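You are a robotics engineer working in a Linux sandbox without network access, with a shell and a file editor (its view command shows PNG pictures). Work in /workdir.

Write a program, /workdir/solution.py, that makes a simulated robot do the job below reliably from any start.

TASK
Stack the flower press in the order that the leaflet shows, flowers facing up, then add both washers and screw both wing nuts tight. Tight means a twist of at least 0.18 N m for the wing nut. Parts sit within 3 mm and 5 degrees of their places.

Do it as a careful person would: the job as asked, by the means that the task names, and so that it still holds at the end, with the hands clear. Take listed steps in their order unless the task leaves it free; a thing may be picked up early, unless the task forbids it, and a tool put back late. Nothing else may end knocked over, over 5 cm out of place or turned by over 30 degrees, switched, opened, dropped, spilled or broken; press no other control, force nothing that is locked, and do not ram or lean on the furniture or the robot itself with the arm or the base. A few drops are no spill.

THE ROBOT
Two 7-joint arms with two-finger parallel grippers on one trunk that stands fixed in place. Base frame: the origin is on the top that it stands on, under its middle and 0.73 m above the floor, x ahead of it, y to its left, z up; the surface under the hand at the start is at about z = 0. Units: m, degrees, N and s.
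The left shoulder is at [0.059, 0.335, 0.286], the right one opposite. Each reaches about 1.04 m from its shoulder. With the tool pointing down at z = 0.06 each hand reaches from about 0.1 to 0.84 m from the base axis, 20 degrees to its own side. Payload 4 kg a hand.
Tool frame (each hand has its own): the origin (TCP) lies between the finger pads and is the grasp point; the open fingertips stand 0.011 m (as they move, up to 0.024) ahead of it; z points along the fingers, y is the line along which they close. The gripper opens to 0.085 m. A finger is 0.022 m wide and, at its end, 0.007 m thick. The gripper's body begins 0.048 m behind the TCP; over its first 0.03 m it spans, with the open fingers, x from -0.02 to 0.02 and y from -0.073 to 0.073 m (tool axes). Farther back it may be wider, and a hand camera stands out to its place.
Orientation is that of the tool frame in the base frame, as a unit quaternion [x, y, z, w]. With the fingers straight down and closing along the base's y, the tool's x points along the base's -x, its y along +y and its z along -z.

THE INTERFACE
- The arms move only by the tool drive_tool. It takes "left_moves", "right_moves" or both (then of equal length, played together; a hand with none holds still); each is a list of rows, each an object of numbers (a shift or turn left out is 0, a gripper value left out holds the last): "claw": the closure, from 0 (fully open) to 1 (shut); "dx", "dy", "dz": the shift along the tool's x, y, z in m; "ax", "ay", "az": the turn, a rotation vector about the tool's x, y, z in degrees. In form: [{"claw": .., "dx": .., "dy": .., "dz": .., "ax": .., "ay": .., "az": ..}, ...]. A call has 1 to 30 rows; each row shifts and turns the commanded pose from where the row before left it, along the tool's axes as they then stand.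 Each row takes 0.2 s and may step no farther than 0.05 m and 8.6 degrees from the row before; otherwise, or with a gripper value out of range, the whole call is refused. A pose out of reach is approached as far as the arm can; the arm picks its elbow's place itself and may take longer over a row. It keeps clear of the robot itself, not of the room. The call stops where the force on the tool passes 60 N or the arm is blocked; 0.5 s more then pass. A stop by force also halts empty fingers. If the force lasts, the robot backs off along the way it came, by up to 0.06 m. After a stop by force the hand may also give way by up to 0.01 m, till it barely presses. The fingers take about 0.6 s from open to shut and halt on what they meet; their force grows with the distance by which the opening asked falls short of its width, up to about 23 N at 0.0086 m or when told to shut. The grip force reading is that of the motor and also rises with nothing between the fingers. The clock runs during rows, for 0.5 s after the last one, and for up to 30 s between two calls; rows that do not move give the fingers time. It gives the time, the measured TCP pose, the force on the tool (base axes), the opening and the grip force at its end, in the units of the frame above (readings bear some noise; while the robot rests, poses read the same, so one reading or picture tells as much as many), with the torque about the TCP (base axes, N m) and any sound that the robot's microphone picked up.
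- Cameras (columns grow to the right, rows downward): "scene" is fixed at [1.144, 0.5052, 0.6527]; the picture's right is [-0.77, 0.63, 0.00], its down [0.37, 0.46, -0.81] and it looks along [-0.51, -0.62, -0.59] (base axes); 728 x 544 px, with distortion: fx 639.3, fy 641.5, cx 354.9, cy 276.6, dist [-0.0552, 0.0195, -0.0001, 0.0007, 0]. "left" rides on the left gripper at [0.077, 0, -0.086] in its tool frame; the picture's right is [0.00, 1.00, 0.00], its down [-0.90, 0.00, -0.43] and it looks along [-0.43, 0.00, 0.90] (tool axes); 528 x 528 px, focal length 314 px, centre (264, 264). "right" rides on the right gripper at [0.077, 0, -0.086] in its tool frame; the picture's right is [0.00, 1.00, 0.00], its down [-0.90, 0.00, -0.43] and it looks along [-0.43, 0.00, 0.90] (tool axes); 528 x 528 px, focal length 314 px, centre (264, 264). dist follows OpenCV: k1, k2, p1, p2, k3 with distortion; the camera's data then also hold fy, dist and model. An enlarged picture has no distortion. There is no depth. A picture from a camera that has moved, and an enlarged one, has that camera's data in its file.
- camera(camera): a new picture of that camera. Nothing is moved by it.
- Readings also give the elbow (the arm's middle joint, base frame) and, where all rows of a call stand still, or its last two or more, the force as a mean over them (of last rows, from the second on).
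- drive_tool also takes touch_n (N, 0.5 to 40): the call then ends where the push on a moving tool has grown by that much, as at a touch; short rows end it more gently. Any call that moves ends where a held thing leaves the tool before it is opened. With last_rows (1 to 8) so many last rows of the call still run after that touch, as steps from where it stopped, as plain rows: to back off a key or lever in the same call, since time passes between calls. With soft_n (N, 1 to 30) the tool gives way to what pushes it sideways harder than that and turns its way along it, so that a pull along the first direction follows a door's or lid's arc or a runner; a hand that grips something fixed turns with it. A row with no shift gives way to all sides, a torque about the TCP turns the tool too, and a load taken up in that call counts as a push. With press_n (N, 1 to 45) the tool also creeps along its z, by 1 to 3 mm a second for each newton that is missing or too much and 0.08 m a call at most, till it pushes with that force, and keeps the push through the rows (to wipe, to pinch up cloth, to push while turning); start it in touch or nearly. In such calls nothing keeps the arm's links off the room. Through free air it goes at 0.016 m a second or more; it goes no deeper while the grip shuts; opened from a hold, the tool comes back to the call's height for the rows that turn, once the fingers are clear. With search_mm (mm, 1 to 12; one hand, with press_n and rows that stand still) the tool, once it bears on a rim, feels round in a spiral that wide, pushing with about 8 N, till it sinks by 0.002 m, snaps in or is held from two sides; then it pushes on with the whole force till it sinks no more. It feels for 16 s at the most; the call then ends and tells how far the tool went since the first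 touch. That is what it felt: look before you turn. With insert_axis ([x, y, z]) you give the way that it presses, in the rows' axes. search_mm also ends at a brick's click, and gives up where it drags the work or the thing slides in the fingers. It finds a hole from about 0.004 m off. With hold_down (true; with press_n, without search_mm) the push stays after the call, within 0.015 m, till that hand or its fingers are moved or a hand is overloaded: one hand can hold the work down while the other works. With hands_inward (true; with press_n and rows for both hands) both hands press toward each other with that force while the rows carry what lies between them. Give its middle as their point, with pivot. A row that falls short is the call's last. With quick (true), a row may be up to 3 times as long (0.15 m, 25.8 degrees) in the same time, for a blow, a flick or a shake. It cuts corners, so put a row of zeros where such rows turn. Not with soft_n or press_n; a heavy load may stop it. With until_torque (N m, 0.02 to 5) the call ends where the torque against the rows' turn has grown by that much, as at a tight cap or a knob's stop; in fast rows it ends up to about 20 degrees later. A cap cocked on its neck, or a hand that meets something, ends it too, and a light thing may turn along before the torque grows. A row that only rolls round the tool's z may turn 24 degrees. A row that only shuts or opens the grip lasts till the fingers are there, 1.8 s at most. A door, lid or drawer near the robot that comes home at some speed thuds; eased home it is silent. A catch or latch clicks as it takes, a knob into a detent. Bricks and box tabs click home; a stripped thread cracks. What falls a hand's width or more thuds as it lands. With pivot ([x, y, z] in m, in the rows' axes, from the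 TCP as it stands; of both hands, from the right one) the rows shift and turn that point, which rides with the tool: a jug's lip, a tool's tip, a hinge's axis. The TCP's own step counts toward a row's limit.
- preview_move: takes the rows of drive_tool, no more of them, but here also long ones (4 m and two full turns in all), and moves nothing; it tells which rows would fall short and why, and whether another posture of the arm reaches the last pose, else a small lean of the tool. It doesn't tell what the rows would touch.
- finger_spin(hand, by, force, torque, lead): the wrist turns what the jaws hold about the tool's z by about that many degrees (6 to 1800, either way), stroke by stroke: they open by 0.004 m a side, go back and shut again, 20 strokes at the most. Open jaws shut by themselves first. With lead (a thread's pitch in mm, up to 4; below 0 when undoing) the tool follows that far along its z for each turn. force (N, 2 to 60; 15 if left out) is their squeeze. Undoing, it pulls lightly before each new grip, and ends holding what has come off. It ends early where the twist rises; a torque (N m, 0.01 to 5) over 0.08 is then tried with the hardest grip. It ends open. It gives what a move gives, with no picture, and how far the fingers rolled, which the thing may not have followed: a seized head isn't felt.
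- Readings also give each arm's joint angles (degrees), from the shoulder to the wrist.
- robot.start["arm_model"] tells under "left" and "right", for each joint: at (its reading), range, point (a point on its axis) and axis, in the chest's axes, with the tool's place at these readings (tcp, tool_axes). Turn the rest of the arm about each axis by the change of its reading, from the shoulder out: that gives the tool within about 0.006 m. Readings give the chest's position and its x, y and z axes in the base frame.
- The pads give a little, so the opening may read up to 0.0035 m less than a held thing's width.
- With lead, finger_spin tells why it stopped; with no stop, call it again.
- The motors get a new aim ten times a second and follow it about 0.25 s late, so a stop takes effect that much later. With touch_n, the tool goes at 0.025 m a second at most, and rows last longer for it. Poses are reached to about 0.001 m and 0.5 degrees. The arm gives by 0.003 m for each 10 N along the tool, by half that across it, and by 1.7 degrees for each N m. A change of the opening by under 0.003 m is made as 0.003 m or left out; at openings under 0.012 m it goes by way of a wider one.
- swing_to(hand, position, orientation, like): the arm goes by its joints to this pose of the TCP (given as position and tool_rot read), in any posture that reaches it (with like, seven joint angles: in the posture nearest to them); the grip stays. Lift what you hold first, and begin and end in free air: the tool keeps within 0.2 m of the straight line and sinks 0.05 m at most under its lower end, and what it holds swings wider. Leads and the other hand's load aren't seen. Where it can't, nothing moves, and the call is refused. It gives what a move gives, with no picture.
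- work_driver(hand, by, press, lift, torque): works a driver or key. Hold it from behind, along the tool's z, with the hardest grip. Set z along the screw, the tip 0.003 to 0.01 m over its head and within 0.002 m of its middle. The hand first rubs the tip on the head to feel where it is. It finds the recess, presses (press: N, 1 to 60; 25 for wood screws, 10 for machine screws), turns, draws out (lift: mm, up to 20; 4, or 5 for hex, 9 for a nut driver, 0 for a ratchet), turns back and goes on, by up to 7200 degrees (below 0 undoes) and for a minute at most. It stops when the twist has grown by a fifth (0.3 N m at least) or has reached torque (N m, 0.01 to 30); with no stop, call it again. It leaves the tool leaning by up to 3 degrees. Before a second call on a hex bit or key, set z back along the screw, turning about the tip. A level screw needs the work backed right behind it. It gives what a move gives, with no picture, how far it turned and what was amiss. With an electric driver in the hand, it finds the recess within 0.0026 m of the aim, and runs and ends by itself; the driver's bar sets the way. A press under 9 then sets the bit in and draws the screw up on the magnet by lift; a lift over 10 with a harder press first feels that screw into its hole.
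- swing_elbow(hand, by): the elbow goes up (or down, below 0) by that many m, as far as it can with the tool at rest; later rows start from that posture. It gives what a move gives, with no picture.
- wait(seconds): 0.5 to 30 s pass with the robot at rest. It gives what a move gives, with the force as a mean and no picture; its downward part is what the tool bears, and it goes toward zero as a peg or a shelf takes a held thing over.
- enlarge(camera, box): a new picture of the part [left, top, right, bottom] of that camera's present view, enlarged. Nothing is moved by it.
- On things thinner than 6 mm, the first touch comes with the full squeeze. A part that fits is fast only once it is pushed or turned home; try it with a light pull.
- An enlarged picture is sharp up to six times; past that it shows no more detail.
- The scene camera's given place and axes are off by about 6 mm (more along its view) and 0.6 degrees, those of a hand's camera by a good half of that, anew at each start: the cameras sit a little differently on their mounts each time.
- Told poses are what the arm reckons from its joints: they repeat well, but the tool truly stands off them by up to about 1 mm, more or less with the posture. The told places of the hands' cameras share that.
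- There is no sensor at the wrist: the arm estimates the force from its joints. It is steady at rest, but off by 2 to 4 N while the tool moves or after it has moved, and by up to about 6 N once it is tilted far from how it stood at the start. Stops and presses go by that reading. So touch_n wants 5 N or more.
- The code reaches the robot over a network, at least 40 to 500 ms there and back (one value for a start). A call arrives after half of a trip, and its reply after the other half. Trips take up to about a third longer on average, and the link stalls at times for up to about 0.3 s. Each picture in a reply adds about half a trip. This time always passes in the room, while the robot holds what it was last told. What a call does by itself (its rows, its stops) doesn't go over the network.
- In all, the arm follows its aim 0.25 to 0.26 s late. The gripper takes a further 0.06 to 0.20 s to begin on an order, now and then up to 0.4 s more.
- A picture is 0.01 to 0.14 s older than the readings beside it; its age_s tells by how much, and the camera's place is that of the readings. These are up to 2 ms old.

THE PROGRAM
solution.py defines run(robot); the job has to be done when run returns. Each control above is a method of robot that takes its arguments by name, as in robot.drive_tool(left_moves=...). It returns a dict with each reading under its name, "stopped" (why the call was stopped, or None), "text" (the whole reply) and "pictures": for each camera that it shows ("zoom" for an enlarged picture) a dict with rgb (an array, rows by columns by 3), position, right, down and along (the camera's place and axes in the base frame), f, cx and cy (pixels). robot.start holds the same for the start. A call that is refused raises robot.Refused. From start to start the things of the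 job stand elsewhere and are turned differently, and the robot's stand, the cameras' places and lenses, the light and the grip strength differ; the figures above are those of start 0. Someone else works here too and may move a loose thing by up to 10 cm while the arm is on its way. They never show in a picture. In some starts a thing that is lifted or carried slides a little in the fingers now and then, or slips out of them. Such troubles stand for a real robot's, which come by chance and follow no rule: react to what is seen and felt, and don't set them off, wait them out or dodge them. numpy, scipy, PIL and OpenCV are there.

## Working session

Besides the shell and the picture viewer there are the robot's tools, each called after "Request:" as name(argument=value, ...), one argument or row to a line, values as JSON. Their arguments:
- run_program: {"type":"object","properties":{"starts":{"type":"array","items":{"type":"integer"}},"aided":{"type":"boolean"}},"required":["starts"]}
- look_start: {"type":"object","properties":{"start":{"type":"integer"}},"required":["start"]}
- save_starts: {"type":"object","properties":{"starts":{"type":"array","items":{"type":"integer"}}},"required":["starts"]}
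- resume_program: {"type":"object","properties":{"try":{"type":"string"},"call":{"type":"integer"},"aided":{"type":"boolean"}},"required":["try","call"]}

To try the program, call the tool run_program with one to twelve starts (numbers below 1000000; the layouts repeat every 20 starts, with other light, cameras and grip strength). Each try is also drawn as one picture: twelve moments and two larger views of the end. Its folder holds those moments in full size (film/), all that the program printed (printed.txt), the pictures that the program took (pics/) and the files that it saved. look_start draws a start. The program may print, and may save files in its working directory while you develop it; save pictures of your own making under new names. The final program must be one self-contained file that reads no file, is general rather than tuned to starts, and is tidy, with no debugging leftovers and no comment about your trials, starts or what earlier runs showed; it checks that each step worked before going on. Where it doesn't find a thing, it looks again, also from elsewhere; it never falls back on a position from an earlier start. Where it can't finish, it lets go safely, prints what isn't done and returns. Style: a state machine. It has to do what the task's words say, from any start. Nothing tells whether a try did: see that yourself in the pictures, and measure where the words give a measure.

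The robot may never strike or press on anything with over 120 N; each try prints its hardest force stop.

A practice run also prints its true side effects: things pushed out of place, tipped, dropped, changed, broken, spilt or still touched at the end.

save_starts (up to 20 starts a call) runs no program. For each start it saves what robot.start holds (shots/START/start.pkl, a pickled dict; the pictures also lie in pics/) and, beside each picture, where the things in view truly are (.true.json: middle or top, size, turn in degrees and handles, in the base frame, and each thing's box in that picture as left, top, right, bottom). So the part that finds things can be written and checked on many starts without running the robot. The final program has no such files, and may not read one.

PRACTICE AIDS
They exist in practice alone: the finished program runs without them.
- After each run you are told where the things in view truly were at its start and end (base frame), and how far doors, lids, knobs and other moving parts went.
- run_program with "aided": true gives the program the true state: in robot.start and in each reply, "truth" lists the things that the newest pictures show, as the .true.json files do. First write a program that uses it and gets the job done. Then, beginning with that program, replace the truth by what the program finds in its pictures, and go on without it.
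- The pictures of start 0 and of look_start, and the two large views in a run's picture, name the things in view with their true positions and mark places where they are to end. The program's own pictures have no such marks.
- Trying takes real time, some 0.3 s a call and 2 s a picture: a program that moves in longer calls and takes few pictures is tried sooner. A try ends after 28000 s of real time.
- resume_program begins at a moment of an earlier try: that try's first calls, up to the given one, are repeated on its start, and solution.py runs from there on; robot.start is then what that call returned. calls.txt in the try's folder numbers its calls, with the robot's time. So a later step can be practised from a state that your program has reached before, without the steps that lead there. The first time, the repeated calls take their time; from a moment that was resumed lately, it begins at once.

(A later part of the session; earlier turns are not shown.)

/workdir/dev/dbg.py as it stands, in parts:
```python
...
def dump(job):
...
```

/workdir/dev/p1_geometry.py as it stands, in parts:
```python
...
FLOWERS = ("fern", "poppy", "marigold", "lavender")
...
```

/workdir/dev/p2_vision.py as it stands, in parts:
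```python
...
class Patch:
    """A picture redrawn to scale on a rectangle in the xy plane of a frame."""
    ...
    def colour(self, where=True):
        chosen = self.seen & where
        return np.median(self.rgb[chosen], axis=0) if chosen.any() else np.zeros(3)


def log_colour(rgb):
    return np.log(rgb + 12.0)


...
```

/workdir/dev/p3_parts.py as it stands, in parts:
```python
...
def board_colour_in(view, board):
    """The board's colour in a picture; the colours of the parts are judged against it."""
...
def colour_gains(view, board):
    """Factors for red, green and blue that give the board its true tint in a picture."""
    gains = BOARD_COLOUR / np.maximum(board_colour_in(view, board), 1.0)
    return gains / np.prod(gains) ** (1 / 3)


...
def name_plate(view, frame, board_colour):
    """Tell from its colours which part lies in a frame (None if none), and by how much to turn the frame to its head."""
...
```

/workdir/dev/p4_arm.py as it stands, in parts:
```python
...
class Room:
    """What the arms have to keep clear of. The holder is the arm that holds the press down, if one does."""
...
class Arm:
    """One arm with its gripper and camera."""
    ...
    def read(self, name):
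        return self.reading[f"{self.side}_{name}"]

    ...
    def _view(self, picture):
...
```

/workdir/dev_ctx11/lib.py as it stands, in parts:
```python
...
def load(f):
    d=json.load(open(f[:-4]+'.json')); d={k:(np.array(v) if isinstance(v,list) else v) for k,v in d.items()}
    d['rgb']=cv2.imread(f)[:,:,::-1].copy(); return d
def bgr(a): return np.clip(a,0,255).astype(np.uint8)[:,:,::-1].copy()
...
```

```bash
cd /workdir && sed -n 521,1024p dev/p5_job.py
```

```text
        plans = []
        for goal, cost in self.stack_goals(self.wanted):
            laid = pose_for(load.frame, goal)
            plans += [Plan(arm, [viewpoint, moved(laid, 0.005 * UP), raised(laid, CARRY_Z)], PLATE_OPENING, cost)
                      for viewpoint in press_viewpoints(room.press[:3, 3], *laid[3:])]
        view = self.go(self.choose(plans)).arm.look()
        self.sight_bolts(view)
        frame = find_held_plate(view, view.tool @ load.frame, spread)
        holes = [hole for hole in apply(frame, HOLES) if view.sees(hole)[0]]
        frame, support = fit_plate(view, frame, spread, [arm.look_closely(hole, 0.012) for hole in holes])
        note('in hand', slip_text(view.tool @ load.frame, frame), support)
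        if support < 0.7:
            raise Setback(f"the {self.wanted} cannot be made out in the hand")
        load.frame = invert(view.tool) @ frame
        if thickness * abs(frame[2, 1]) > 0.0011:
            return self.put_down
        turn = 0.0 if frame[:3, 0] @ room.press[:3, 0] > 0 else 180.0
        above = pose_for(load.frame, room.on_press(BOLT_TOP_Z + thickness + 0.002, turn))
        aim, free = arm.close_in(above), False
        for attempt in range(2):
            miss = self.miss_at_hole()
            if attempt or np.linalg.norm(miss) > 0.0004:
                above, aim = moved(above, miss), moved(aim, miss)
                arm.play(arm.rows_to(moved(aim, 0.003 * UP), aim))
            free = arm.move(moved(aim, -0.007 * UP), touch_n=12) and arm.pose[2] < aim[2] - 0.0048
            rep(arm, 'entry')
            if free:
                break
        view = arm.look()
        frame, support = fit_plate(view, view.tool @ load.frame, spread)
        note('entered', slip_text(view.tool @ load.frame, frame), support)
        load.frame = invert(view.tool) @ frame
        if not free or apply(frame, HOLES - thickness * UP)[:, 2].max() > BOLT_TOP_Z - 0.0018:
            raise Setback(f"the {self.wanted} did not go over the bolts")
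        tips = lowest_fingertip(above, PLATE_SIZE[1])
        arm.move(moved(above, (room.stack_top + 0.001 - min(tips, BOLT_TOP_Z + 0.001)) * UP), touch_n=6)
        rep(arm, 'down')
        arm.release(PLATE_OPENING, CARRY_Z + 0.012)
        return self.check_stack

    def check_stack(self):
        """Tell from the top of the stack whether the next plate is on it."""
        view, room = self.arm.look(), self.room
        for kind, z in ((self.wanted, room.stack_top + THICKNESS[self.wanted]), (self.stacked[-1], room.stack_top)):
            frame, support = fit_plate(view, room.on_press(z), (0.003, 0.003, 0.005, 0.03, 0.05, 0.03))
            seen, turn = name_plate(view, frame, board_colour_in(view, room.board))
            note('top', kind, seen, turn, slip_text(room.on_press(z), frame), support)
            misfit = max(tilt_of(frame) / 2.5, np.linalg.norm((frame - room.on_press(z))[:3, 3]) / 0.004)
            if seen != kind or support < 0.6 or misfit > (min(1.0 + 0.2 * self.setbacks, 2.0) if kind == self.wanted else 2.0):
                continue
            if kind != self.wanted:
                return self.search
            if kind in FLOWERS and not set(self.stacked) & set(FLOWERS):
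                room.press = room.on_press(BOARD_Z, turn)
            return self.step_done()
        self.setbacks += 1
        return self.locate_press

    # -- states: the washers

    def washer_plans(self, washer):
        """Ways to lift a washer, or to draw one that lies bare to where there is room for that."""
        floor, room_at, width = self.room.floor_under(washer.centre), self.ground_around(washer), 2 * WASHER_RADIUS
        grips, bare = washer_grips(washer, floor), lies_bare(washer, floor)
        for arm, lean in itertools.product(self.arms, {lean for _, lean in grips}):
            at_bolt = self.best([Plan(arm, bolt_poses(self.bolt, 0.019 * UP, azimuth, lean), WASHER_OPENING)
                                 for azimuth in range(0, 360, 30)], 0.05)[0]
            for grip in [grip for grip, level in grips if level == lean and arm.mount is not None]:
                room = room_at(finger_prints(pinch(washer.centre, 0.0, width, grip[3]) if bare else grip, WASHER_OPENING, width))
                room = np.where(floor > BOARD_Z, 1.0, room)
                cost = abs(lean - bare * CORNER_LEAN) / 60 + 2.0 * (room < 0.001).any() + np.maximum(1 - room / 0.008, 0).mean() * 4
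                yield Plan(arm, [over(grip), grip], WASHER_OPENING, cost + 5.0 * (at_bolt is None) - washer.score, washer, self.lift_washer)
        for arm, way, turn in itertools.product(self.arms, range(0, 360, 15), (90, -90)) if bare and floor == BOARD_Z else ():
            track = washer.centre + np.outer(np.linspace(0.004, 0.004 + DRAG_LENGTH, 4), heading(way))
            grip = pinch(track[0], 0.0, 0.0, way + turn)
            room = np.minimum(room_at(track), board_margin(self.room.board, track))
            cost = 1.5 + 60 * np.maximum(np.linspace(0.013, 0.03, 4) - room, 0).sum()
            yield Plan(arm, [over(grip), grip], 0.0, cost - washer.score, washer, self.drag_washer)

    def take_washer(self):
        """Measure a washer from close by and again from over its grip, then bring the fingers down."""
        washer = self.approach(self.choose([plan for part in self.in_stock() for plan in self.washer_plans(part)]), 0.015)
        if washer is None:
            return self.next_step
        zooms, floor = [], self.room.floor_under(washer.centre)
        for _ in range(2):
            zooms.insert(0, self.arm.look_closely(washer.centre, 0.02))
            washer.frame, support = measure_washer(zooms, washer.centre, floor)
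            note('washer', washer.centre * 1000, tilt_of(washer.frame), bearing(washer.frame[:3, 2]), support)
            if support < 0.6:
                return self.dismiss(washer)
            plan = self.go(self.choose(self.washer_plans(washer)))
        arm, grip, bare = self.arm, plan.poses[1], lies_bare(washer, floor)
        aim = arm.close_in(moved(grip, 0.008 * UP), (0.012, 0.0))
        if not arm.move(moved(aim, -(0.014 if bare else 0.008) * UP), touch_n=6):
            if arm.pose[2] > grip[2] + 0.005:
                raise Setback("the fingers met something beside the washer")
            arm.move(moved(arm.pose, (-0.003 if bare else 0.001) * UP))
        slope = np.arcsin(washer.frame[:3, 2] @ heading(grip[3]))
        washer.frame = level_frame(washer.centre, grip[3]) @ nudge([0, 0, 0, 0, slope, 0])
        self.loose.sort(key=lambda part: part is not washer)
        return plan.then

    def drag_washer(self):
        """Draw the washer along under the shut fingertips, to the side on which they bear on it."""
        arm, washer, across = self.arm, self.loose[0], self.arm.frame[:3, 1]
        shift = at_height(across, 0.0) * np.copysign(DRAG_LENGTH, (arm.pose[:3] - washer.centre) @ across)
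        arm.move(moved(pose_of(arm.aim), shift), stride=0.006)
        rep(arm, 'dragged')
        arm.release(0.0, CARRY_Z)
        washer.frame = translated(washer.frame, shift)
        return self.take_washer

    def lift_washer(self):
        self.pick_up(self.loose[0], 2 * WASHER_RADIUS - 0.004, 2 * WASHER_RADIUS + 0.0015)
        return self.thread_washer

    def fit_held_washer(self, zoom):
        load = self.arm.load
        place, _ = seek(zoom, WASHER_OUTLINE, apply(zoom.tool, load.frame[:3, 3]), 0.006, 0.00015)
        fits = [fit_washer(zoom, frame, (0.003, 0.001, 0.003, 0.05, 0.15))
                for frame in (zoom.tool @ load.frame, rigid((zoom.tool @ load.frame)[:3, :3], place))]
        return self.update_load(zoom, *max(fits, key=lambda fit: fit[1]))

    def thread_washer(self):
        arm, load = self.arm, self.arm.load
        plans = [Plan(arm, bolt_poses(self.bolt, load.frame[:3, 3], azimuth, lean_to_level(load.frame) + slack),
                      WASHER_OPENING, abs(slack) / 20)
                 for azimuth in arm.pose[3] + np.arange(0, 360, 15) for slack in (0, 10, -10)]
        viewpoint = self.go(self.choose(plans)).poses[0]
        zoom = arm.look_closely([self.bolt, apply(arm.frame, load.frame[:3, 3])], 0.014)
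        if not self.sight_bolt(zoom):
            raise Setback("the bolt is not in sight")
        self.fit_held_washer(zoom)
        lean = viewpoint[4] + np.clip(lean_to_level(load.frame) - viewpoint[4], -15, 15)
        aim = arm.close_in(pose_with(load.frame[:3, 3], self.bolt + (WASHER_THICKNESS + 0.002) * UP, viewpoint[3], lean),
                           (0.008, 0.004, 0.0))
        depth = np.clip(lowest_fingertip(arm.pose, 2 * WASHER_RADIUS) - self.room.stack_top - 0.0005, 0.006, 0.009)
        arm.move(moved(aim, -depth * UP), touch_n=6)
        rep(arm, 'entered')
        if arm.pose[2] > aim[2] - 0.005:
            arm.feel_for_hole()
            rep(arm, 'felt')
        zoom = arm.look_closely(apply(arm.frame, load.frame[:3, 3]), 0.016)
        self.sight_bolt(zoom)
        frame = self.fit_held_washer(zoom)
        if gap(frame[:3, 3], self.bolt) > 0.0025 or frame[2, 3] > BOLT_TOP_Z - 0.0005:
            raise Setback("the washer did not go over the bolt")
        arm.release(WASHER_OPENING, CARRY_Z)
        arm.move(viewpoint)
        return self.check_washer

    def check_washer(self):
        zoom = self.arm.look_closely(self.bolt - 0.005 * UP, 0.02)
        if not self.sight_bolt(zoom):
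            self.setbacks += 1
            return self.locate_press
        place, score = seek(zoom, ring_outline(WASHER_RADIUS), at_height(self.bolt, self.seat), 0.004, 0.00015)
        note('washer on the lid', (place - self.bolt)[:2] * 1000, score)
        if score > 0.5 and gap(place, self.bolt) < 0.002:
            return self.step_done()
        self.setbacks += 1
        return self.search

    # -- states: the wing nuts

    def stroke_plans(self, arm, azimuths, sweeps=(180.0,)):
        """Ways to turn the nut on the bolt: the poses are one above it, then those of a stroke."""
        place = at_height(self.bolt, self.seat + 0.0025)
        for azimuth, sweep in itertools.product(azimuths, sweeps) if arm.mount is not None and arm is not self.room.holder else ():
            poses = [pinch(place, 0.0, 2 * HUB_RADIUS, azimuth - turn) for turn in np.arange(0.0, sweep + 1, STROKE_STEP)]
            wrist = np.abs(arm.posture(np.array(poses))[0][:, 6] - 15).max()
            yield Plan(arm, [raised(poses[0], NUT_VIEW_Z), *poses], NUT_OPENING, (180 - sweep) / 60 + max(wrist - 95, 0) / 150)

    def go_over_nut(self):
        self.go(self.choose([plan for arm in self.arms for plan in self.stroke_plans(arm, range(0, 360, 20), (180.0, 90.0))]))

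    def nut_plans(self, nut):
        """Ways to lift a nut that stands, to stand up one that lies, or to move one to where there is room for that."""
        floor, room_at, corners = self.room.floor_under(nut.centre), self.ground_around(nut), nut.corners()
        axis, standing = heading(bearing(nut.frame[:3, 2])), tilt_of(nut.frame) < 15
        landing = nut.centre - np.outer((0.008, 0.018, 0.028), axis)
        room_to_stand = floor == BOARD_Z and min(room_at(landing).min(), board_margin(self.room.board, landing).min() - 0.008) > 0.008

        def plan(arm, grip, opening, width, cost, then):
            tight = room_at(finger_prints(grip, opening, width)) < 0.002
            return Plan(arm, [over(grip), grip], opening, cost + 2.5 * tight.any() + 4 * tight.mean() - nut.score, nut, then)

        for arm in self.arms:
            can_screw = self.best(self.stroke_plans(arm, range(0, 360, 20)), 0.0)[0] is not None
            for turn in (0, 180):
                if standing and can_screw:
                    grip = pinch(at_height(nut.centre, floor + 0.003), 0.0, 2 * HUB_RADIUS, nut.yaw + turn)
                    yield plan(arm, grip, HUB_OPENING, 2 * HUB_RADIUS, 0.0, self.lift_nut)
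                elif not standing and room_to_stand:
                    place = at_height(apply(nut.frame, WING_TIP * UP) - 0.008 * axis, floor + 0.0012)
                    grip = pinch(place, 0.0, 2 * WING_RADIUS, bearing(axis) + turn)
                    yield plan(arm, grip, NUT_OPENING, 2 * HUB_RADIUS, 0.0 if can_screw else 0.3, self.stand_nut)
            for turn, lean in itertools.product(range(0, 360, 15), (0, 15, -15)):
                extent = (corners - nut.centre) @ heading(nut.yaw + turn + 90)
                place = at_height(nut.centre + heading(nut.yaw + turn + 90) * (extent.min() + extent.max()) / 2, 0.0)
                grip = pinch(place, floor + 0.001, np.ptp(extent), nut.yaw + turn, lean)
                cost = 1.2 + 0.5 * abs(np.sin(np.radians(2 * turn))) + abs(lean) / 50
                yield plan(arm, grip, np.ptp(extent) + 0.009, np.ptp(extent), cost, self.shift_nut)

    def take_nut(self):
        """Measure a loose nut from close by and bring the open fingers down beside it."""
        nut = self.approach(self.choose([plan for part in self.in_stock() for plan in self.nut_plans(part)]), 0.035)
        if nut is None:
            return self.next_step
        arm, floor = self.arm, self.room.floor_under(nut.centre)
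        frame, support = measure_nut(arm.look_closely(nut.centre, 0.03), at_height(nut.centre, floor))
        note('nut', nut_middle(frame), bearing(frame[:3, 0]), tilt_of(frame), frame[2, 0], support)
        if support < 0.6:
            return self.dismiss(nut)
        nut.frame = frame
        plan = self.choose(self.nut_plans(nut))
        if plan.arm is not arm:
            return self.take_nut
        grip = self.go(plan).poses[1]
        aim = arm.close_in(moved(grip, 0.02 * UP), (0.006, 0.0))
        if not arm.move(moved(aim, -0.02 * UP), touch_n=5):
            if arm.pose[2] > grip[2] + 0.004:
                raise Setback("the fingers met something beside the nut")
            arm.move(moved(arm.pose, 0.001 * UP))
        self.loose.sort(key=lambda part: part is not nut)
        return plan.then

    def stand_nut(self):
        """Fingers that close slowly on the wings of a lying nut wedge it up onto its hub."""
        arm, grip = self.arm, pose_of(self.arm.aim)
        arm.play(arm.rows_open(0.034, 0.030, 0.026, 0.022, 0.018))
        arm.move(moved(grip, 0.005 * UP))
        arm.play(arm.rows_open(0.0))
        rep(arm, 'wedged')
        arm.play(arm.rows_open(0.017))
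        arm.release(NUT_OPENING, CARRY_Z)
        return self.take_nut

    def shift_nut(self):
        self.pick_up(self.loose[0], 0.002, 2 * WING_RADIUS + 0.003)
        return self.put_down

    def lift_nut(self):
        self.pick_up(self.loose[0], *HUB_WIDTHS)
        return self.start_nut

    def start_nut(self):
        """Set the nut on the bolt and turn it half a turn about its own axis under a light push."""
        arm, load = self.arm, self.arm.load
        plans = list(self.stroke_plans(arm, range(0, 360, 10)))
        for plan in plans:
            plan.poses[0] = bolt_poses(self.bolt, load.frame[:3, 3], plan.poses[0][3], 0.0)[0] + (0, 0, 0.006, 0, 0)
        azimuth = self.go(self.choose(plans)).poses[0][3]
        if not self.sight_bolt(arm.look_closely(self.bolt, 0.014)):
            raise Setback("the bolt is not in sight")
        zoom = arm.look_closely(nut_middle(arm.frame @ load.frame), 0.02)
        self.update_load(zoom, *find_held_nut(zoom, load.frame))
        if abs(lean_to_level(load.frame)) > 5 or abs(load.frame[0, 3]) > 0.006:
            return self.put_down
        foot = load.frame[:3, 3]
        aim = arm.close_in(pose_with(foot, self.bolt + 0.002 * UP, azimuth), (0.008, 0.004, 0.0))
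        arm.move(moved(aim, -0.01 * UP), touch_n=5)
        place = at_height(apply(tool_frame(aim), foot), apply(arm.frame, foot)[2])
        note('nut on the bolt', (place - self.bolt) * 1000)
        if place[2] > BOLT_TOP_Z - 0.001:
            raise Setback("the nut did not go onto the bolt")
        arm.play(arm.rows_to(*[pose_with(foot, place - 0.004 * UP, azimuth - turn) for turn in range(0, 181, 30)]))
        rep(arm, 'started')
        arm.load = None
        self.leave_nut(raised(aim, NUT_VIEW_Z))
        return self.screw_nut

    def leave_nut(self, start):
        """Take the push off the nut, open, and turn back to where the stroke began."""
        arm = self.arm
        turned = (start[3] - pose_of(arm.aim)[3] + 45) % 360 - 45
        rows = arm.rows_relax() + arm.rows_open(NUT_OPENING)
        arm.play(rows + arm.rows_to(raised(pose_of(arm.aim), start[2])) + arm.rows_roll(-turned))

    def grip_hub(self, pose):
        self.arm.play(self.arm.rows_to(pose) + self.arm.rows_open(0.0))
        if not HUB_WIDTHS[0] < self.arm.opening < HUB_WIDTHS[1]:
            raise Setback("the fingers missed the nut's hub")

    def sight_nut_on_bolt(self):
        """The frame of the nut on the bolt now worked on, or None."""
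        nut = find_nut_on_bolt(self.arm.look_closely(self.bolt, 0.03), self.bolt, self.seat)
        if nut is not None:
            note('nut on bolt', (nut[:3, 3] - at_height(self.bolt, self.seat)) * 1000, bearing(nut[:3, 0]), tilt_of(nut))
            self.room.press = translated(self.room.press, at_height(nut[:3, 3] - self.bolt, 0.0))
            self.room.post_radius, self.room.post_top = WING_RADIUS, self.seat + NUT_HEIGHT
            self.nutted.add(self.end)
        return nut

    def wings_to_press(self, nut):
        return bearing(nut[:3, 0]) - bearing(self.room.press[:3, 0])

    def plan_stroke(self, nut):
        """Go over the nut with the fingers either side of its wings; gives the poses of the stroke from there."""
        wings = bearing(nut[:3, 0])
        return self.go(self.choose(self.stroke_plans(self.arm, (wings, wings + 180), (180.0, 135.0, 90.0, 45.0)))).poses[1:]

    def screw_nut(self):
        """Look at the nut: one that is as it was when tight is done, one that stands high is run down by a few strokes.

        Until it has surely caught the thread, it is pushed down as it turns.
        """
        arm, nut = self.arm, self.sight_nut_on_bolt()
        if nut is None:
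            if self.room.holder is not None:
                raise Setback("the nut is not in sight")
            self.nutted.discard(self.end)
            self.setbacks += 1
            return self.search if self.sight_bolt(arm.look_closely(self.bolt, 0.014)) else self.locate_press
        note('eased', self.wings_to_press(nut), self.tight_at)
        if self.room.holder is None:
            eased = wrap(self.wings_to_press(nut) - self.tight_at[self.end], 180) if self.end in self.tight_at else np.inf
            return self.step_done() if -10 < eased < EASED_BY else self.hold_press
        height = nut[2, 3] - self.seat
        free_strokes = int((height - 0.0007) / (THREAD_PITCH / 2))
        if free_strokes < 1:
            return self.tighten_nut
        poses = self.plan_stroke(nut)
        sweep = poses[0][3] - poses[-1][3]
        for _ in range(min(free_strokes, 4) if sweep > 179 else 1):
            self.grip_hub(poses[0])
            arm.play(arm.rows_advance(0.008 if height > 0.0035 else 0.0015) + arm.rows_roll(sweep))
            note('stroke', stroke_text(arm), 'holder', np.array(arm.reading[f"{self.room.holder.side}_position"]) * 1000, arm.reading[f"{self.room.holder.side}_ft_force"])
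            self.check_hold()
            self.leave_nut(poses[0])
        arm.move(raised(poses[0], NUT_VIEW_Z))
        return self.screw_nut

    def holding_plans(self):
        """Ways for a slanted hand to press on the far half of the lid that leave the other room for strokes."""
        room = self.room
        places, far_bolt = apply(room.on_press(room.stack_top), HOLDING_SPOTS * self.end), bolt_top(room.press, -self.end)
        for holder, turner in itertools.permutations(self.arms):
            turns = np.array([plan.poses[1] for plan in self.stroke_plans(turner, range(0, 360, 15), [0.0])])
            if not len(turns):
                continue
            ease, bodies = turner.ease(turns, NUT_OPENING), turner.body(turns, NUT_OPENING)
            poses = np.array([pinch(place, room.stack_top, 0.0, azimuth, lean)
                              for place, azimuth, lean in itertools.product(places, range(0, 360, 15), HOLDING_LEANS)])
            for pose in poses[holder.ease(poses, 0.0) > -0.3]:
                finger = apply(tool_frame(pose), np.outer(np.linspace(-0.02, 0.024, 12), UP)) - far_bolt
                to_far_nut = np.maximum(np.hypot(*finger.T[:2]) - WING_RADIUS, finger[:, 2] + BOLT_TOP_Z - room.post_top).min()
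                free = np.minimum(ease, elbow_room(bodies, holder.body(pose[None], 0.0)))
                widest = np.min([np.roll(free, k) for k in range(16)], axis=0).max()
                if to_far_nut > 0.015:
                    yield Plan(holder, [raised(pose, CARRY_Z + 0.015), pose], 0.0, 1.0 - min(widest, 1.0) + 3.0 * (widest < 0))

    def hold_press(self):
        """The press would turn along with a nut, so one hand holds it down while the other works."""
        pose = self.go(self.choose(self.holding_plans())).poses[1]
        holder = self.arm
        holder.move(moved(pose, 0.008 * UP))
        tare = np.array(holder.read("ft_force"))
        if not holder.move(moved(pose, -0.008 * UP), touch_n=6):
            holder.bear_down(HOLDING_FORCE, tare)
        rep(holder, 'holding')
        if abs(holder.pose[2] - pose[2]) > 0.005 or holder.read("ft_force")[2] - tare[2] < HOLDING_FORCE - 8:
            self.press_in_doubt = True
            raise Setback("the fingers did not come down on the lid")
        self.room.holder = holder
        self.go_over_nut()
        return self.screw_nut

    def check_hold(self):
        holder = self.room.holder
        if self.arm.reading[f"{holder.side}_ft_force"][2] < holder.read("ft_force")[2] - HOLDING_FORCE / 2:
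            raise Setback("the press is no longer held")

    def let_go_of_press(self):
        if self.room.holder is not None:
            self.arm.park()
            self.arm, self.room.holder = self.room.holder, None
            self.arm.release(0.0, CARRY_Z + 0.015)

    def tighten_nut(self):
        """Give the nut one stroke in steps, which get small once its hub slips between the fingers.

        A tight nut stands still and its wings prise the fingers apart. That takes 0.4 N m or more,
        well over the 0.18 N m asked for, and it also limits the twist.
        """
        arm, nut = self.arm, self.sight_nut_on_bolt()
        if nut is None:
            raise Setback("the nut is not in sight")
        poses, tight = self.plan_stroke(nut), False
        self.grip_hub(poses[0])
        width, tare = arm.opening, arm.read("torque")[2]
        sweep, step = poses[0][3] - poses[-1][3], STROKE_STEP
        while sweep > 1 and not tight:
            arm.play(arm.rows_roll(min(step, sweep)))
            sweep -= step
            note(stroke_text(arm), 'holder', np.array(arm.reading[f"{self.room.holder.side}_position"]) * 1000, arm.reading[f"{self.room.holder.side}_ft_force"])
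            self.check_hold()
            if abs(arm.opening - width) > 0.0002:
                step = STROKE_STEP / 4
            tight = arm.opening > TIGHT_OPENING or arm.read("torque")[2] - tare > TIGHT_TWIST
        if tight:
            arm.play(arm.rows_roll(-STROKE_STEP / 4))
        self.leave_nut(raised(poses[0], NUT_VIEW_Z))
        return self.check_nut if tight else self.tighten_nut

    def check_nut(self):
        """Note how the tight nut stands. Work on one nut can ease the other, so both come up again."""
        nut = self.sight_nut_on_bolt()
        if nut is None or nut[2, 3] > self.seat + 0.0015:
            raise Setback("the nut is not down on its washer")
        self.let_go_of_press()
        if not self.sight_press(self.look_over(self.room.press[:3, 3])):
            self.press_in_doubt = True
            raise Setback("the press is not in sight")
        self.tight_at[self.end] = self.wings_to_press(nut)
        if self.done < MOST_STEPS:
            self.steps[self.done + 1:] = [("nut", -self.end), ("nut", self.end)]
        return self.step_done()

    # -- states: setting things right

    def ground_goals(self, nut):
        """Places with room all round for a nut, as (frame, cost)."""
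        spots = at_height(nut.centre, BOARD_Z) + box_corners(*2 * [np.arange(-0.16, 0.17, 0.01)], [0.0])
        room = np.minimum(self.ground_around(nut)(spots), board_margin(self.room.board, spots) - 0.01)
        room = np.minimum(room, self.room.to_press(spots) - 0.02)
        seen = np.all([nut.view.sees(spots + 0.025 * heading(angle)) for angle in (0, 90, 180, 270)], axis=0)
        costs = 60 * np.maximum(0.042 - room, 0) + 2 * np.linalg.norm(spots - self.room.press[:3, 3], axis=1) + 1.0 * ~seen
        lifted = translated(nut.frame, -at_height(nut.centre, self.room.floor_under(nut.centre)))
        return [(level_frame(spots[k], turn) @ lifted, costs[k]) for k in np.argsort(costs)[:60:3] for turn in range(0, 360, 45)]

    def put_down(self):
        """Lay down what the hand holds: a plate on free rails, a nut on bare board, a washer where it was."""
        arm, load = self.arm, self.arm.load
        kind, opening = load.part.kind, min(arm.opening + 0.014, FULL_OPENING)
        goals = self.ground_goals(load.part) if kind == "nut" else self.rail_goals(kind) if kind in KIT else []
        plans = []
        for goal, cost in [*goals, (load.part.frame, 8.0)]:
            pose = pose_for(load.frame, goal)
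            plans.append(Plan(arm, [raised(pose, max(pose[2] + 0.02, CARRY_Z)), pose], opening, cost, Part(kind, goal)))
        plan = self.go(self.choose(plans))
        arm.move(moved(plan.poses[1], 0.012 * UP))
        arm.move(moved(plan.poses[1], -0.003 * UP), touch_n=5)
        rep(arm, 'put down')
        arm.release(opening, CARRY_Z)
        self.loose.append(plan.part)
        return self.next_step

    def revisit_press(self):
        """Go to where the present step's place on the press can be checked."""
        along = bearing(self.room.press[:3, 0])
        if self.wanted == "nut":
            self.go_over_nut()
            return self.screw_nut
        if self.wanted == "washer":
            self.go(self.choose([Plan(arm, bolt_poses(self.bolt, 0.02 * UP, azimuth, lean)[:1], FULL_OPENING, abs(lean) / 60)
                                 for arm, azimuth, lean in itertools.product(self.arms, range(0, 360, 30), LEANS) if arm.mount is not None]))
            return self.check_washer
        middle = at_height(self.room.press[:3, 3], BOLT_TOP_Z)
        self.go(self.choose([Plan(arm, [pose_with((0.02, 0.0, 0.085), middle, along + turn, lean)], FULL_OPENING, abs(lean) / 60)
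                             for arm, turn, lean in itertools.product(self.arms, range(0, 360, 45), LEANS) if arm.mount is not None]))
        return self.check_stack

    def recover(self):
        """After a setback: try again with what the hand holds or lay it down; with an empty hand, look afresh."""
        arm = self.arm
        if arm.load is not None:
            arm.rise()
            kind = arm.load.part.kind
            if kind != self.wanted or arm.mount is None or self.setbacks % 3 == 0 or kind == "nut" and arm.opening > HUB_WIDTHS[1]:
                self.press_in_doubt = True
                return self.put_down
            return {"washer": self.thread_washer, "nut": self.start_nut}.get(kind, self.thread_plate)
        self.mishap = arm.pose[:3]
        arm.release(min(arm.opening + 0.014, FULL_OPENING), CARRY_Z)
        self.press_in_doubt |= self.room.holder is not None
        self.let_go_of_press()
        if self.to_calibrate or self.press_in_doubt or self.done == len(self.steps):
            return self.next_step
        return self.revisit_press

    def finish(self):
        """Leave the hands empty and clear, and say what is not done."""
        tidying = [self.put_down] if self.arm.load else []
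        tidying += [lambda: self.arm.release(min(self.arm.opening + 0.014, FULL_OPENING), CARRY_Z), self.let_go_of_press]
        tidying += [arm.park for arm in self.arms]
        for tidy in tidying:
            try:
                tidy()
            except (Setback, self.robot.Refused) as setback:
                print(f"Setback: {setback}.")
        if not self.steps:
            print("Not done: the leaflet could not be read, so nothing is assembled.")
        elif self.done < len(self.steps):
            print("Not done:", ", ".join(f"tighten nut {1 + (end < 0)}" if kind == "nut" else f"add {kind}"
                                         for kind, end in dict.fromkeys(self.steps[self.done:])))
        else:
            print("The press is stacked and both wing nuts are tight.")


def run(robot):
    job = Job(robot)
    job.run(job.next_step)
```

```bash
cd /workdir && cat /tmp/c3.py; cat dev/lib.py; cat dev/dbg.py; cat lg.sh
```

```text
exec(open('/workdir/dev/lib.py').read())
rows=pickle.load(open('/tmp/plates.pkl','rb')); cache={}
def view(s,side):
    if (s,side) not in cache:
        class R: start=pickle.load(open(f'shots/{s}/start.pkl','rb'))
        cache.clear(); a=Arm(R,side,Room()); a.gains=colour_gains(a._view(R.start['pictures'][side]),r['board']); cache[s,side]=a._view(R.start['pictures'][side])
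    return cache[s,side]
bad=0; D=[]
for r in rows:
    v=view(r['s'],r['side']); bc=board_colour_in(v,r['board'])
    whole=Patch(v,r['f'],(0.152,0.048),0.001); margin = whole.seen & ((np.abs(whole.y) > 0.019) | (np.abs(whole.x) > 0.056))
    g=whole.colour(margin); k,turn=name_plate(v,r['f'],bc)
    D.append((r['s'],r['side'],r['k'],g,bc,k))
    if k!=r['k']:
        bad+=1; print(r['s'],r['side'],r['k'],'->',k,'sup %.2f'%r['sup'],'g',g.round(),'board',bc.round(),(log_colour(g)-log_colour(bc)).round(2),dict(Counter(material_of(whole.rgb[margin],bc).tolist())))
print(bad,len(rows)); pickle.dump(D,open('/tmp/D.pkl','wb'))
import json,sys,glob,pickle,time,os
_d='/workdir/dev'
for _f in sorted(glob.glob(_d+'/p[0-9]*.py')): exec(compile(open(_f).read(),_f,'exec'))
np.set_printoptions(precision=4,suppress=True,linewidth=170)
sys.path.insert(0,_d+'/..')
from mont import mont
def load(f):
    d=json.load(open(f[:-4]+'.json')); d={k:(np.array(v) if isinstance(v,list) else v) for k,v in d.items()}
    d['rgb']=cv2.imread(f)[:,:,::-1].copy(); return d
def bgr(a): return np.clip(a,0,255).astype(np.uint8)[:,:,::-1].copy()
def draw(im,view,pts,col=(0,255,0),r=1):
    for u in view.project(np.asarray(pts)): 
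        if abs(u).max()<5000: cv2.circle(im,(int((u[0]-.5)*16),int((u[1]-.5)*16)),r*16,col,-1,cv2.LINE_AA,4)
def things(i):
    th={}
    for c in ['scene','left','right']:
        for x in json.load(open(f'shots/{i}/pics/000_{c}.true.json'))['things']: th[(x['name'],tuple(x.get('centre',[0])))]=x
    return list(th.values())
STARTS=sorted(int(f.split('/')[1]) for f in glob.glob('shots/*/start.pkl'))
exec(open(_d+'/dbg.py').read())
def layout(i):
    """offline Job for layout i, from the saved truth"""
    i=33 if i==13 else i
    class R: start=pickle.load(open(f'shots/{i}/start.pkl','rb'))
    job=Job(R); T=things(i)
    for k in STARTS:
        if k%20==i%20 and k!=i: T=T+[t for t in things(k) if not any(t['name']==u['name'] and gap(t.get('centre',[9,9]),u.get('centre',[0,0]))<0.01 for u in T)]
    truth_survey(job,[t for t in T if any(w in t['name'] for w in ('press','spacer','blotter','washer','nut')) and 'centre' in t])
    v=View(R.start['pictures']['scene']); job.room.board=find_board(v)
    if job.room.leaflet is None: job.room.leaflet=find_leaflet(v,job.room.board)
    return job
def terms(self,poses,opening=FULL_OPENING):
    import inspect
    poses = np.atleast_2d(poses)
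    joints, elbow, wrist = self.posture(poses)
    slack = np.minimum(joints - self.limits[:, 0], self.limits[:, 1] - joints) - JOINT_MARGIN
    spheres = hand_spheres(opening)
    hand = poses[:, None, :3] + np.einsum("nij,kj->nki", tool_axes(poses[:, 3], poses[:, 4]), spheres[:, :3])
    links = np.stack([a + t * (b - a) for a, b in ((self.shoulder, elbow), (elbow, wrist)) for t in np.linspace(0.25, 1, 6)], axis=1)
    for k in range(len(poses)):
        w=(self.room.to_work(hand[k])-spheres[:,3])[2:]
        print('   ',self.side[0],poses[k].round(3),'q',joints[k].round(),'slack %.0f'%slack[k].min(),'span %.3f'%np.linalg.norm(wrist[k]-self.shoulder),'work %.3f(%d)'%(w.min(),w.argmin()+2),'leaf %.3f'%(self.room.to_leaflet(hand[k])-spheres[:,3]).min(),'links %.3f'%np.minimum(self.room.to_work(links[k]),self.room.to_leaflet(links[k])).min(),'ease %.2f'%self.ease(poses[k],opening)[0])
# dev only
import pickle,time
np.set_printoptions(precision=4,suppress=True,linewidth=200)
def rep(a,tag=''):
    p=a.pose
    print('    ',tag,a.side[0],'p',(p[:3]*1000).round(1),p[3:].round(1),'err',((a.frame-a.aim)[:3,3]*1000).round(1),'F',a.read('ft_force'),'w',a.opening,(a.reading['stopped'] or '')[:90],a.reading.get('sound') or '',flush=True)
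def note(*a): print('    ',*[np.round(x,3) if isinstance(x,(float,np.floating,np.ndarray)) else x for x in a],flush=True)
def note_state(job,state):
    if state.__name__!='next_step': print('>',state.__name__,job.steps[job.done] if job.done<len(job.steps) else '','t',getattr(job.robot,'clock',0),'n',getattr(job.robot,'n',0),'cpu %.0f'%time.process_time(),flush=True)
def slip_text(a,b):
    s=invert(a)@b
    return '%s %s'%((s[:3,3]*1000).round(1),np.degrees(cv2.Rodrigues(s[:3,:3])[0].ravel()).round(1))
def stock_text(found): return ' | '.join('%s %.0f,%.0f,%.1f y%.0f t%.0f s%.2f%s'%(p.kind,*(p.centre*1000),p.yaw,tilt_of(p.frame),p.score,' under '+p.under if p.under else '') for p in found)
def posture_text(a):
    q=np.array(a.read('joint angles')); S=np.arange(-90,91,2.)
    s=S[np.argmin([np.linalg.norm(a.posture(a.pose,x)[1]-a.read('elbow')) for x in S])]
    return 'q %s %s swivel %d %s'%(a.side[0],q.round().astype(int).tolist(),s,slip_text(a.aim,a.frame))
def stroke_text(a):
    T=[(t['centre'],t['yaw']) for t in a.reading.get('truth') or [] if ('nut' in t['name'] and t['centre'][2]>0.04 and gap(t['centre'],a.pose)<0.03) or 'base' in t['name']]
    return '%s az %.0f F %s Tz %.2f w %.1f %s %s'%((a.pose[:3]*1000).round(1),a.pose[3],a.read('ft_force'),a.read('torque')[2],a.opening*1000,T or '',a.reading.get('sound') or '')
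_n=[0]; _shown=[]
def show(views,pts,frame,support=None): _shown[:]=[views,pts,frame,support]
def save_shown(name):
    views,pts,frame,support=_shown; ims=[]
    for v in views:
        im=np.clip(v.rgb*(0.6+0.4*v.clear[...,None]),0,255).astype(np.uint8)[:,:,::-1].copy()
        for i,u in enumerate(v.project(apply(frame,pts))):
            s=1 if support is None else support[i]
            if abs(u).max()<5000: cv2.circle(im,(int((u[0]-.5)*16),int((u[1]-.5)*16)),16,(0,255,0) if s==1 else (0,0,255) if s==0 else (255,0,0),-1,cv2.LINE_AA,4)
        ims.append(im)
    cv2.imwrite(name,np.hstack(ims))
def truth_survey(job,truth):
    job.loose=[]
    for t in truth:
        n=t['name']; c=np.array(t['centre'])
        if 'leaflet' in n: job.room.leaflet=level_frame(at_height(c,0)+0.0965*heading(t['yaw']-90),t['yaw'])
        elif n=='press base': job.room.press=level_frame(at_height(c,BOARD_Z),t['yaw'])
        elif n=='washer': job.loose.append(Part('washer',level_frame(at_height(c,0.0166),0.)))
        elif n=='wing nut': job.loose.append(Part('nut',level_frame(at_height(c,BOARD_Z),t['yaw']-90)@NUT_LYING))
        else:
            k='spacer' if 'spacer' in n else 'lid' if 'lid' in n else n.split()[0]
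            job.loose.append(Part(k,level_frame(at_height(c,t['foot_top_z'][0]+THICKNESS[k]),t['yaw'])))
    job.plan_steps(['spacer','fern','spacer','poppy','spacer','marigold','spacer','lavender','spacer','lid'])
def dump(job):
    if not hasattr(job.robot,'n'): return ''
    st={k:v for k,v in job.__dict__.items() if k not in('arms','room','robot','overview','arm','to_calibrate','loose','random')}
    st['loose']=[(p.kind,p.frame,p.score,p.under) for p in job.loose]
    arms=[{k:v for k,v in a.__dict__.items() if k not in('room','robot','lens','load')} for a in job.arms]
    for a in arms: a['reading']={k:v for k,v in a['reading'].items() if k not in('pictures','text','truth','arm_model')}
    lens=[{k:v for k,v in a.lens.__dict__.items() if k not in('rgb','clear')} for a in job.arms]
    name='job%d.pkl'%job.robot.n
    pickle.dump((st,arms,job.room.__dict__,lens,job.arms.index(job.arm)),open(name,'wb'))
    return name
def restore(robot,name):
    st,arms,room,lens,active=pickle.load(open(name,'rb'))
    job=Job.__new__(Job); job.misses=0; job.tight_at={}; job.__dict__.update(st); job.robot=robot; job.room=Room(); job.room.__dict__.update(room); job.room.holder=None
    job.loose=[Part(*p) for p in st['loose']]; job.arms=[]; job.to_calibrate=[]; job.random=np.random.default_rng(0)
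    for d,l in zip(arms,lens):
        a=Arm.__new__(Arm); a.gains=1.0; a.__dict__.update(d); a.robot=robot; a.room=job.room; a.load=None; job.arms.append(a)
        a.lens=View.__new__(View); a.lens.__dict__.update(l)
    job.arm=job.arms[active]
    return job
class Counted:
    def __init__(s,r,n=0): s.r=r; s.n=n; s.start=r.start; s.Refused=r.Refused; s.clock=0
    def __getattr__(s,k):
        f=getattr(s.r,k)
        def g(**kw):
            s.n+=1; s.last=f(**kw); s.clock=s.last.get('clock',s.clock)
            if s.last.get('sound'): print('     SOUND',s.last['sound'])
            return s.last
        return g
def run(robot):
    job=Job(Counted(robot)); job.run(job.next_step)
#!/bin/sh
cut -c1-170 runs/$1*/printed.txt | grep -v "^     q " | grep -v "stroke \[" | grep -v "holder \[" | grep -v "^     bear" | grep -v "^     stop"
```

```bash
cd /workdir && cat > /tmp/c9.py <<'E'
exec(open('/workdir/dev/lib.py').read())
rows=pickle.load(open('/tmp/plates.pkl','rb'))
for r in rows:
    if r['s']==2 and r['side']=='right' and r['k']=='poppy':
        class R: start=pickle.load(open(f'shots/2/start.pkl','rb'))
        a=Arm(R,'right',Room()); v0=a._view(R.start['pictures']['right']); a.gains=colour_gains(v0,r['board']); v=a._view(R.start['pictures']['right'])
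        print(a.gains)
        for vv in (v0,v):
            m=Patch(vv,r['f'],(0.112,0.048),0.001); whole=Patch(vv,r['f'],(0.152,0.048),0.001); margin = whole.seen & ((np.abs(whole.y) > 0.019) | (np.abs(whole.x) > 0.056))
            g=whole.colour(margin)
            red,green,blue=np.moveaxis(log_colour(m.rgb)-log_colour(g),-1,0)
            print(g,m.seen.mean(),[( (red-green>t)&m.seen).mean().round(3) for t in (0.3,0.45,0.6)], ((red - green > 0.45) & (np.abs(green - blue) < 0.5 * (red - green))).mean(), name_plate(vv,r['f'],board_colour_in(vv,r['board'])))
        cv2.imwrite('/tmp/p.png',cv2.resize(np.vstack([bgr(Patch(vv,r['f'],(0.17,0.06),0.0005).rgb) for vv in (v0,v)]),None,fx=2,fy=2))
E
python3 /tmp/c9.py
```

```text
[0.9653 1.0058 1.0299]
[244.0427 243.7647 244.1814] 1.0 [np.float64(0.198), np.float64(0.042), np.float64(0.0)] 0.042441755463247244 ('poppy', 0.0)
[243.2345 247.8553 251.4468] 1.0 [np.float64(0.192), np.float64(0.0), np.float64(0.0)] 0.0 (None, 0.0)
```

View /tmp/p.png

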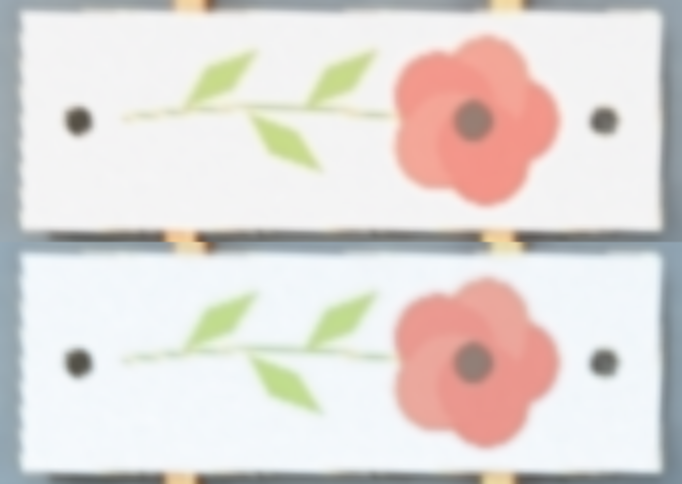

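```bash
cd /workdir && cat > /tmp/c10.py <<'E'
exec(open('/workdir/dev/lib.py').read())
rows=pickle.load(open('/tmp/plates.pkl','rb')); cache={}
def view(s,side):
    if (s,side) not in cache:
        class R: start=pickle.load(open(f'shots/{s}/start.pkl','rb'))
        cache.clear(); a=Arm(R,side,Room()); a.gains=colour_gains(a._view(R.start['pictures'][side]),r['board']); cache[s,side]=a._view(R.start['pictures'][side])
    return cache[s,side]
P=[]
for r in rows:
    if r['k'] not in FLOWERS: continue
    v=view(r['s'],r['side'])
    m=Patch(v,r['f'],(0.112,0.048),0.001); whole=Patch(v,r['f'],(0.152,0.048),0.001); margin = whole.seen & ((np.abs(whole.y) > 0.019) | (np.abs(whole.x) > 0.056))
    g=whole.colour(margin)
    P.append((r['k'],r['s'],r['side'],np.moveaxis(log_colour(m.rgb)-log_colour(g),-1,0),m.seen))
pickle.dump(P,open('/tmp/P.pkl','wb'))
E
python3 /tmp/c10.py; cat > /tmp/c11.py <<'E'
import pickle,numpy as np
P=pickle.load(open('/tmp/P.pkl','rb'))
def shares(c,seen,tp,tm,tl,tf=(0.07,0.12)):
    red,green,blue=c
    t={"fern": (green - red > tf[0]) & (green - blue > tf[1]),
             "poppy": (red - green > tp) & (np.abs(green - blue) < 0.5 * (red - green)),
             "marigold": (green - blue > tm) & (red > green) & (red - green < 0.45 * (green - blue)),
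             "lavender": (blue - green > tl) & (red > green)}
    return {k:(v&seen).mean()*(0.3 if k=='fern' else 1) for k,v in t.items()}
for th in [(0.45,0.45,0.18),(0.35,0.35,0.14),(0.28,0.28,0.11),(0.22,0.22,0.09)]:
    print(th)
    for k in ("fern","poppy","marigold","lavender"):
        own=[];oth=[]
        for kk,s,side,c,seen in P:
            if kk!=k: continue
            sh=shares(c,seen,*th); own.append(sh[k]); o=max((v,n) for n,v in sh.items() if n!=k); oth.append(o[0])
        own=np.array(own);oth=np.array(oth)
        print('  ',k,len(own),'own min/5%%/med %s'%np.percentile(own,[0,5,50]).round(3),'other med/max',np.percentile(oth,[50,100]).round(3),'worst ratio',(oth/np.maximum(own,1e-3)).max().round(2))
E
python3 /tmp/c11.py
```

```text
(0.45, 0.45, 0.18)
   fern 63 own min/5%/med [0.036 0.053 0.082] other med/max [0. 0.] worst ratio 0.0
   poppy 96 own min/5%/med [0.    0.187 0.205] other med/max [0.008 0.204] worst ratio 11.38
   marigold 29 own min/5%/med [0.212 0.214 0.228] other med/max [0.015 0.018] worst ratio 0.08
   lavender 58 own min/5%/med [0.    0.    0.189] other med/max [0.009 0.018] worst ratio 0.38
(0.35, 0.35, 0.14)
   fern 63 own min/5%/med [0.036 0.053 0.082] other med/max [0. 0.] worst ratio 0.0
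   poppy 96 own min/5%/med [0.094 0.204 0.219] other med/max [0.008 0.204] worst ratio 2.16
   marigold 29 own min/5%/med [0.226 0.227 0.237] other med/max [0.015 0.018] worst ratio 0.07
   lavender 58 own min/5%/med [0.    0.    0.203] other med/max [0.009 0.018] worst ratio 0.38
(0.28, 0.28, 0.11)
   fern 63 own min/5%/med [0.036 0.053 0.082] other med/max [0. 0.] worst ratio 0.0
   poppy 96 own min/5%/med [0.101 0.218 0.231] other med/max [0.008 0.204] worst ratio 2.01
   marigold 29 own min/5%/med [0.235 0.236 0.246] other med/max [0.015 0.018] worst ratio 0.07
   lavender 58 own min/5%/med [0.    0.    0.213] other med/max [0.009 0.018] worst ratio 0.38
(0.22, 0.22, 0.09)
   fern 63 own min/5%/med [0.036 0.053 0.082] other med/max [0. 0.] worst ratio 0.0
   poppy 96 own min/5%/med [0.104 0.23  0.241] other med/max [0.008 0.204] worst ratio 1.96
   marigold 29 own min/5%/med [0.241 0.242 0.252] other med/max [0.015 0.018] worst ratio 0.07
   lavender 58 own min/5%/med [0.    0.    0.221] other med/max [0.009 0.051] worst ratio 0.38
```

```bash
cd /workdir && cat >> /tmp/c11.py <<'E'
for kk,s,side,c,seen in P:
    sh=shares(c,seen,0.3,0.3,0.12)
    if max(sh,key=sh.get)!=kk or sh[kk]<0.03: print(kk,s,side,seen.mean().round(2),{k:round(v,3) for k,v in sh.items()})
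E
python3 /tmp/c11.py | tail -12; python3 /tmp/c3.py | cut -c1-200
```

```text
   marigold 29 own min/5%/med [0.241 0.242 0.252] other med/max [0.015 0.018] worst ratio 0.07
   lavender 58 own min/5%/med [0.    0.    0.221] other med/max [0.009 0.051] worst ratio 0.38
lavender 18 right 0.96 {'fern': np.float64(0.0), 'poppy': np.float64(0.0), 'marigold': np.float64(0.0), 'lavender': np.float64(0.0)}
lavender 22 right 0.94 {'fern': np.float64(0.0), 'poppy': np.float64(0.0), 'marigold': np.float64(0.0), 'lavender': np.float64(0.0)}
lavender 202 right 1.0 {'fern': np.float64(0.0), 'poppy': np.float64(0.0), 'marigold': np.float64(0.0), 'lavender': np.float64(0.0)}
lavender 222 right 1.0 {'fern': np.float64(0.0), 'poppy': np.float64(0.0), 'marigold': np.float64(0.0), 'lavender': np.float64(0.002)}
poppy 228 right 1.0 {'fern': np.float64(0.204), 'poppy': np.float64(0.1), 'marigold': np.float64(0.0), 'lavender': np.float64(0.0)}
lavender 238 right 0.94 {'fern': np.float64(0.0), 'poppy': np.float64(0.0), 'marigold': np.float64(0.0), 'lavender': np.float64(0.0)}
lavender 242 right 1.0 {'fern': np.float64(0.0), 'poppy': np.float64(0.0), 'marigold': np.float64(0.0), 'lavender': np.float64(0.0)}
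lavender 262 right 1.0 {'fern': np.float64(0.0), 'poppy': np.float64(0.0), 'marigold': np.float64(0.0), 'lavender': np.float64(0.0)}
lavender 298 right 0.82 {'fern': np.float64(0.0), 'poppy': np.float64(0.0), 'marigold': np.float64(0.0), 'lavender': np.float64(0.0)}
lavender 1002 right 1.0 {'fern': np.float64(0.0), 'poppy': np.float64(0.0), 'marigold': np.float64(0.0), 'lavender': np.float64(0.0)}
2 right poppy -> None sup 1.00 g [243. 248. 251.] board [134. 156. 173.] [0.56 0.44 0.36] {'paper': 2998, 'wood': 35, '': 57}
16 right lid -> base sup 0.73 g [164. 101.  61.] board [ 99. 115. 128.] [ 0.46 -0.12 -0.65] {'wood': 3077, '': 13}
18 right lavender -> None sup 0.59 g [165. 119.  99.] board [103. 120. 133.] [ 0.44 -0.   -0.27] {'wood': 1366, 'paper': 1428, '': 5, 'card': 19}
22 right lavender -> base sup 0.46 g [198. 128.  88.] board [116. 135. 150.] [ 0.49 -0.05 -0.48] {'paper': 823, 'wood': 1617, '': 187}
202 right lavender -> lid sup 0.54 g [224. 152. 114.] board [128. 149. 165.] [ 0.52  0.02 -0.34] {'paper': 895, 'wood': 2142, '': 49, 'card': 4}
222 right lavender -> lid sup 0.64 g [150. 104.  76.] board [113. 131. 145.] [ 0.26 -0.21 -0.58] {'paper': 923, 'wood': 2077, '': 90}
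228 right poppy -> None sup 0.38 g [212. 127. 133.] board [106. 124. 137.] [ 0.64  0.02 -0.03] {'': 1091, 'wood': 633, 'card': 130, 'paper': 1236}
236 right lid -> base sup 0.78 g [183. 114.  70.] board [110. 128. 142.] [ 0.47 -0.11 -0.64] {'wood': 3088, '': 2}
238 right lavender -> base sup 0.49 g [185. 130.  96.] board [115. 134. 148.] [ 0.44 -0.03 -0.39] {'': 9, 'paper': 804, 'wood': 1328, 'card': 16}
242 right lavender -> lid sup 0.54 g [161.  97.  60.] board [111. 129. 143.] [ 0.34 -0.25 -0.76] {'paper': 902, 'wood': 2160, '': 21, 'card': 7}
262 right lavender -> lid sup 0.42 g [184. 123.  85.] board [118. 138. 153.] [ 0.41 -0.11 -0.53] {'wood': 2455, '': 43, 'paper': 591, 'card': 1}
298 right lavender -> lid sup 0.41 g [134.  86.  62.] board [ 88. 103. 114.] [ 0.37 -0.15 -0.53] {'wood': 1379, 'paper': 545, 'card': 11, '': 34}
1002 right lavender -> lid sup 0.61 g [187. 123.  87.] board [114. 133. 147.] [ 0.45 -0.07 -0.48] {'paper': 540, 'wood': 2517, '': 9}
13 927
```

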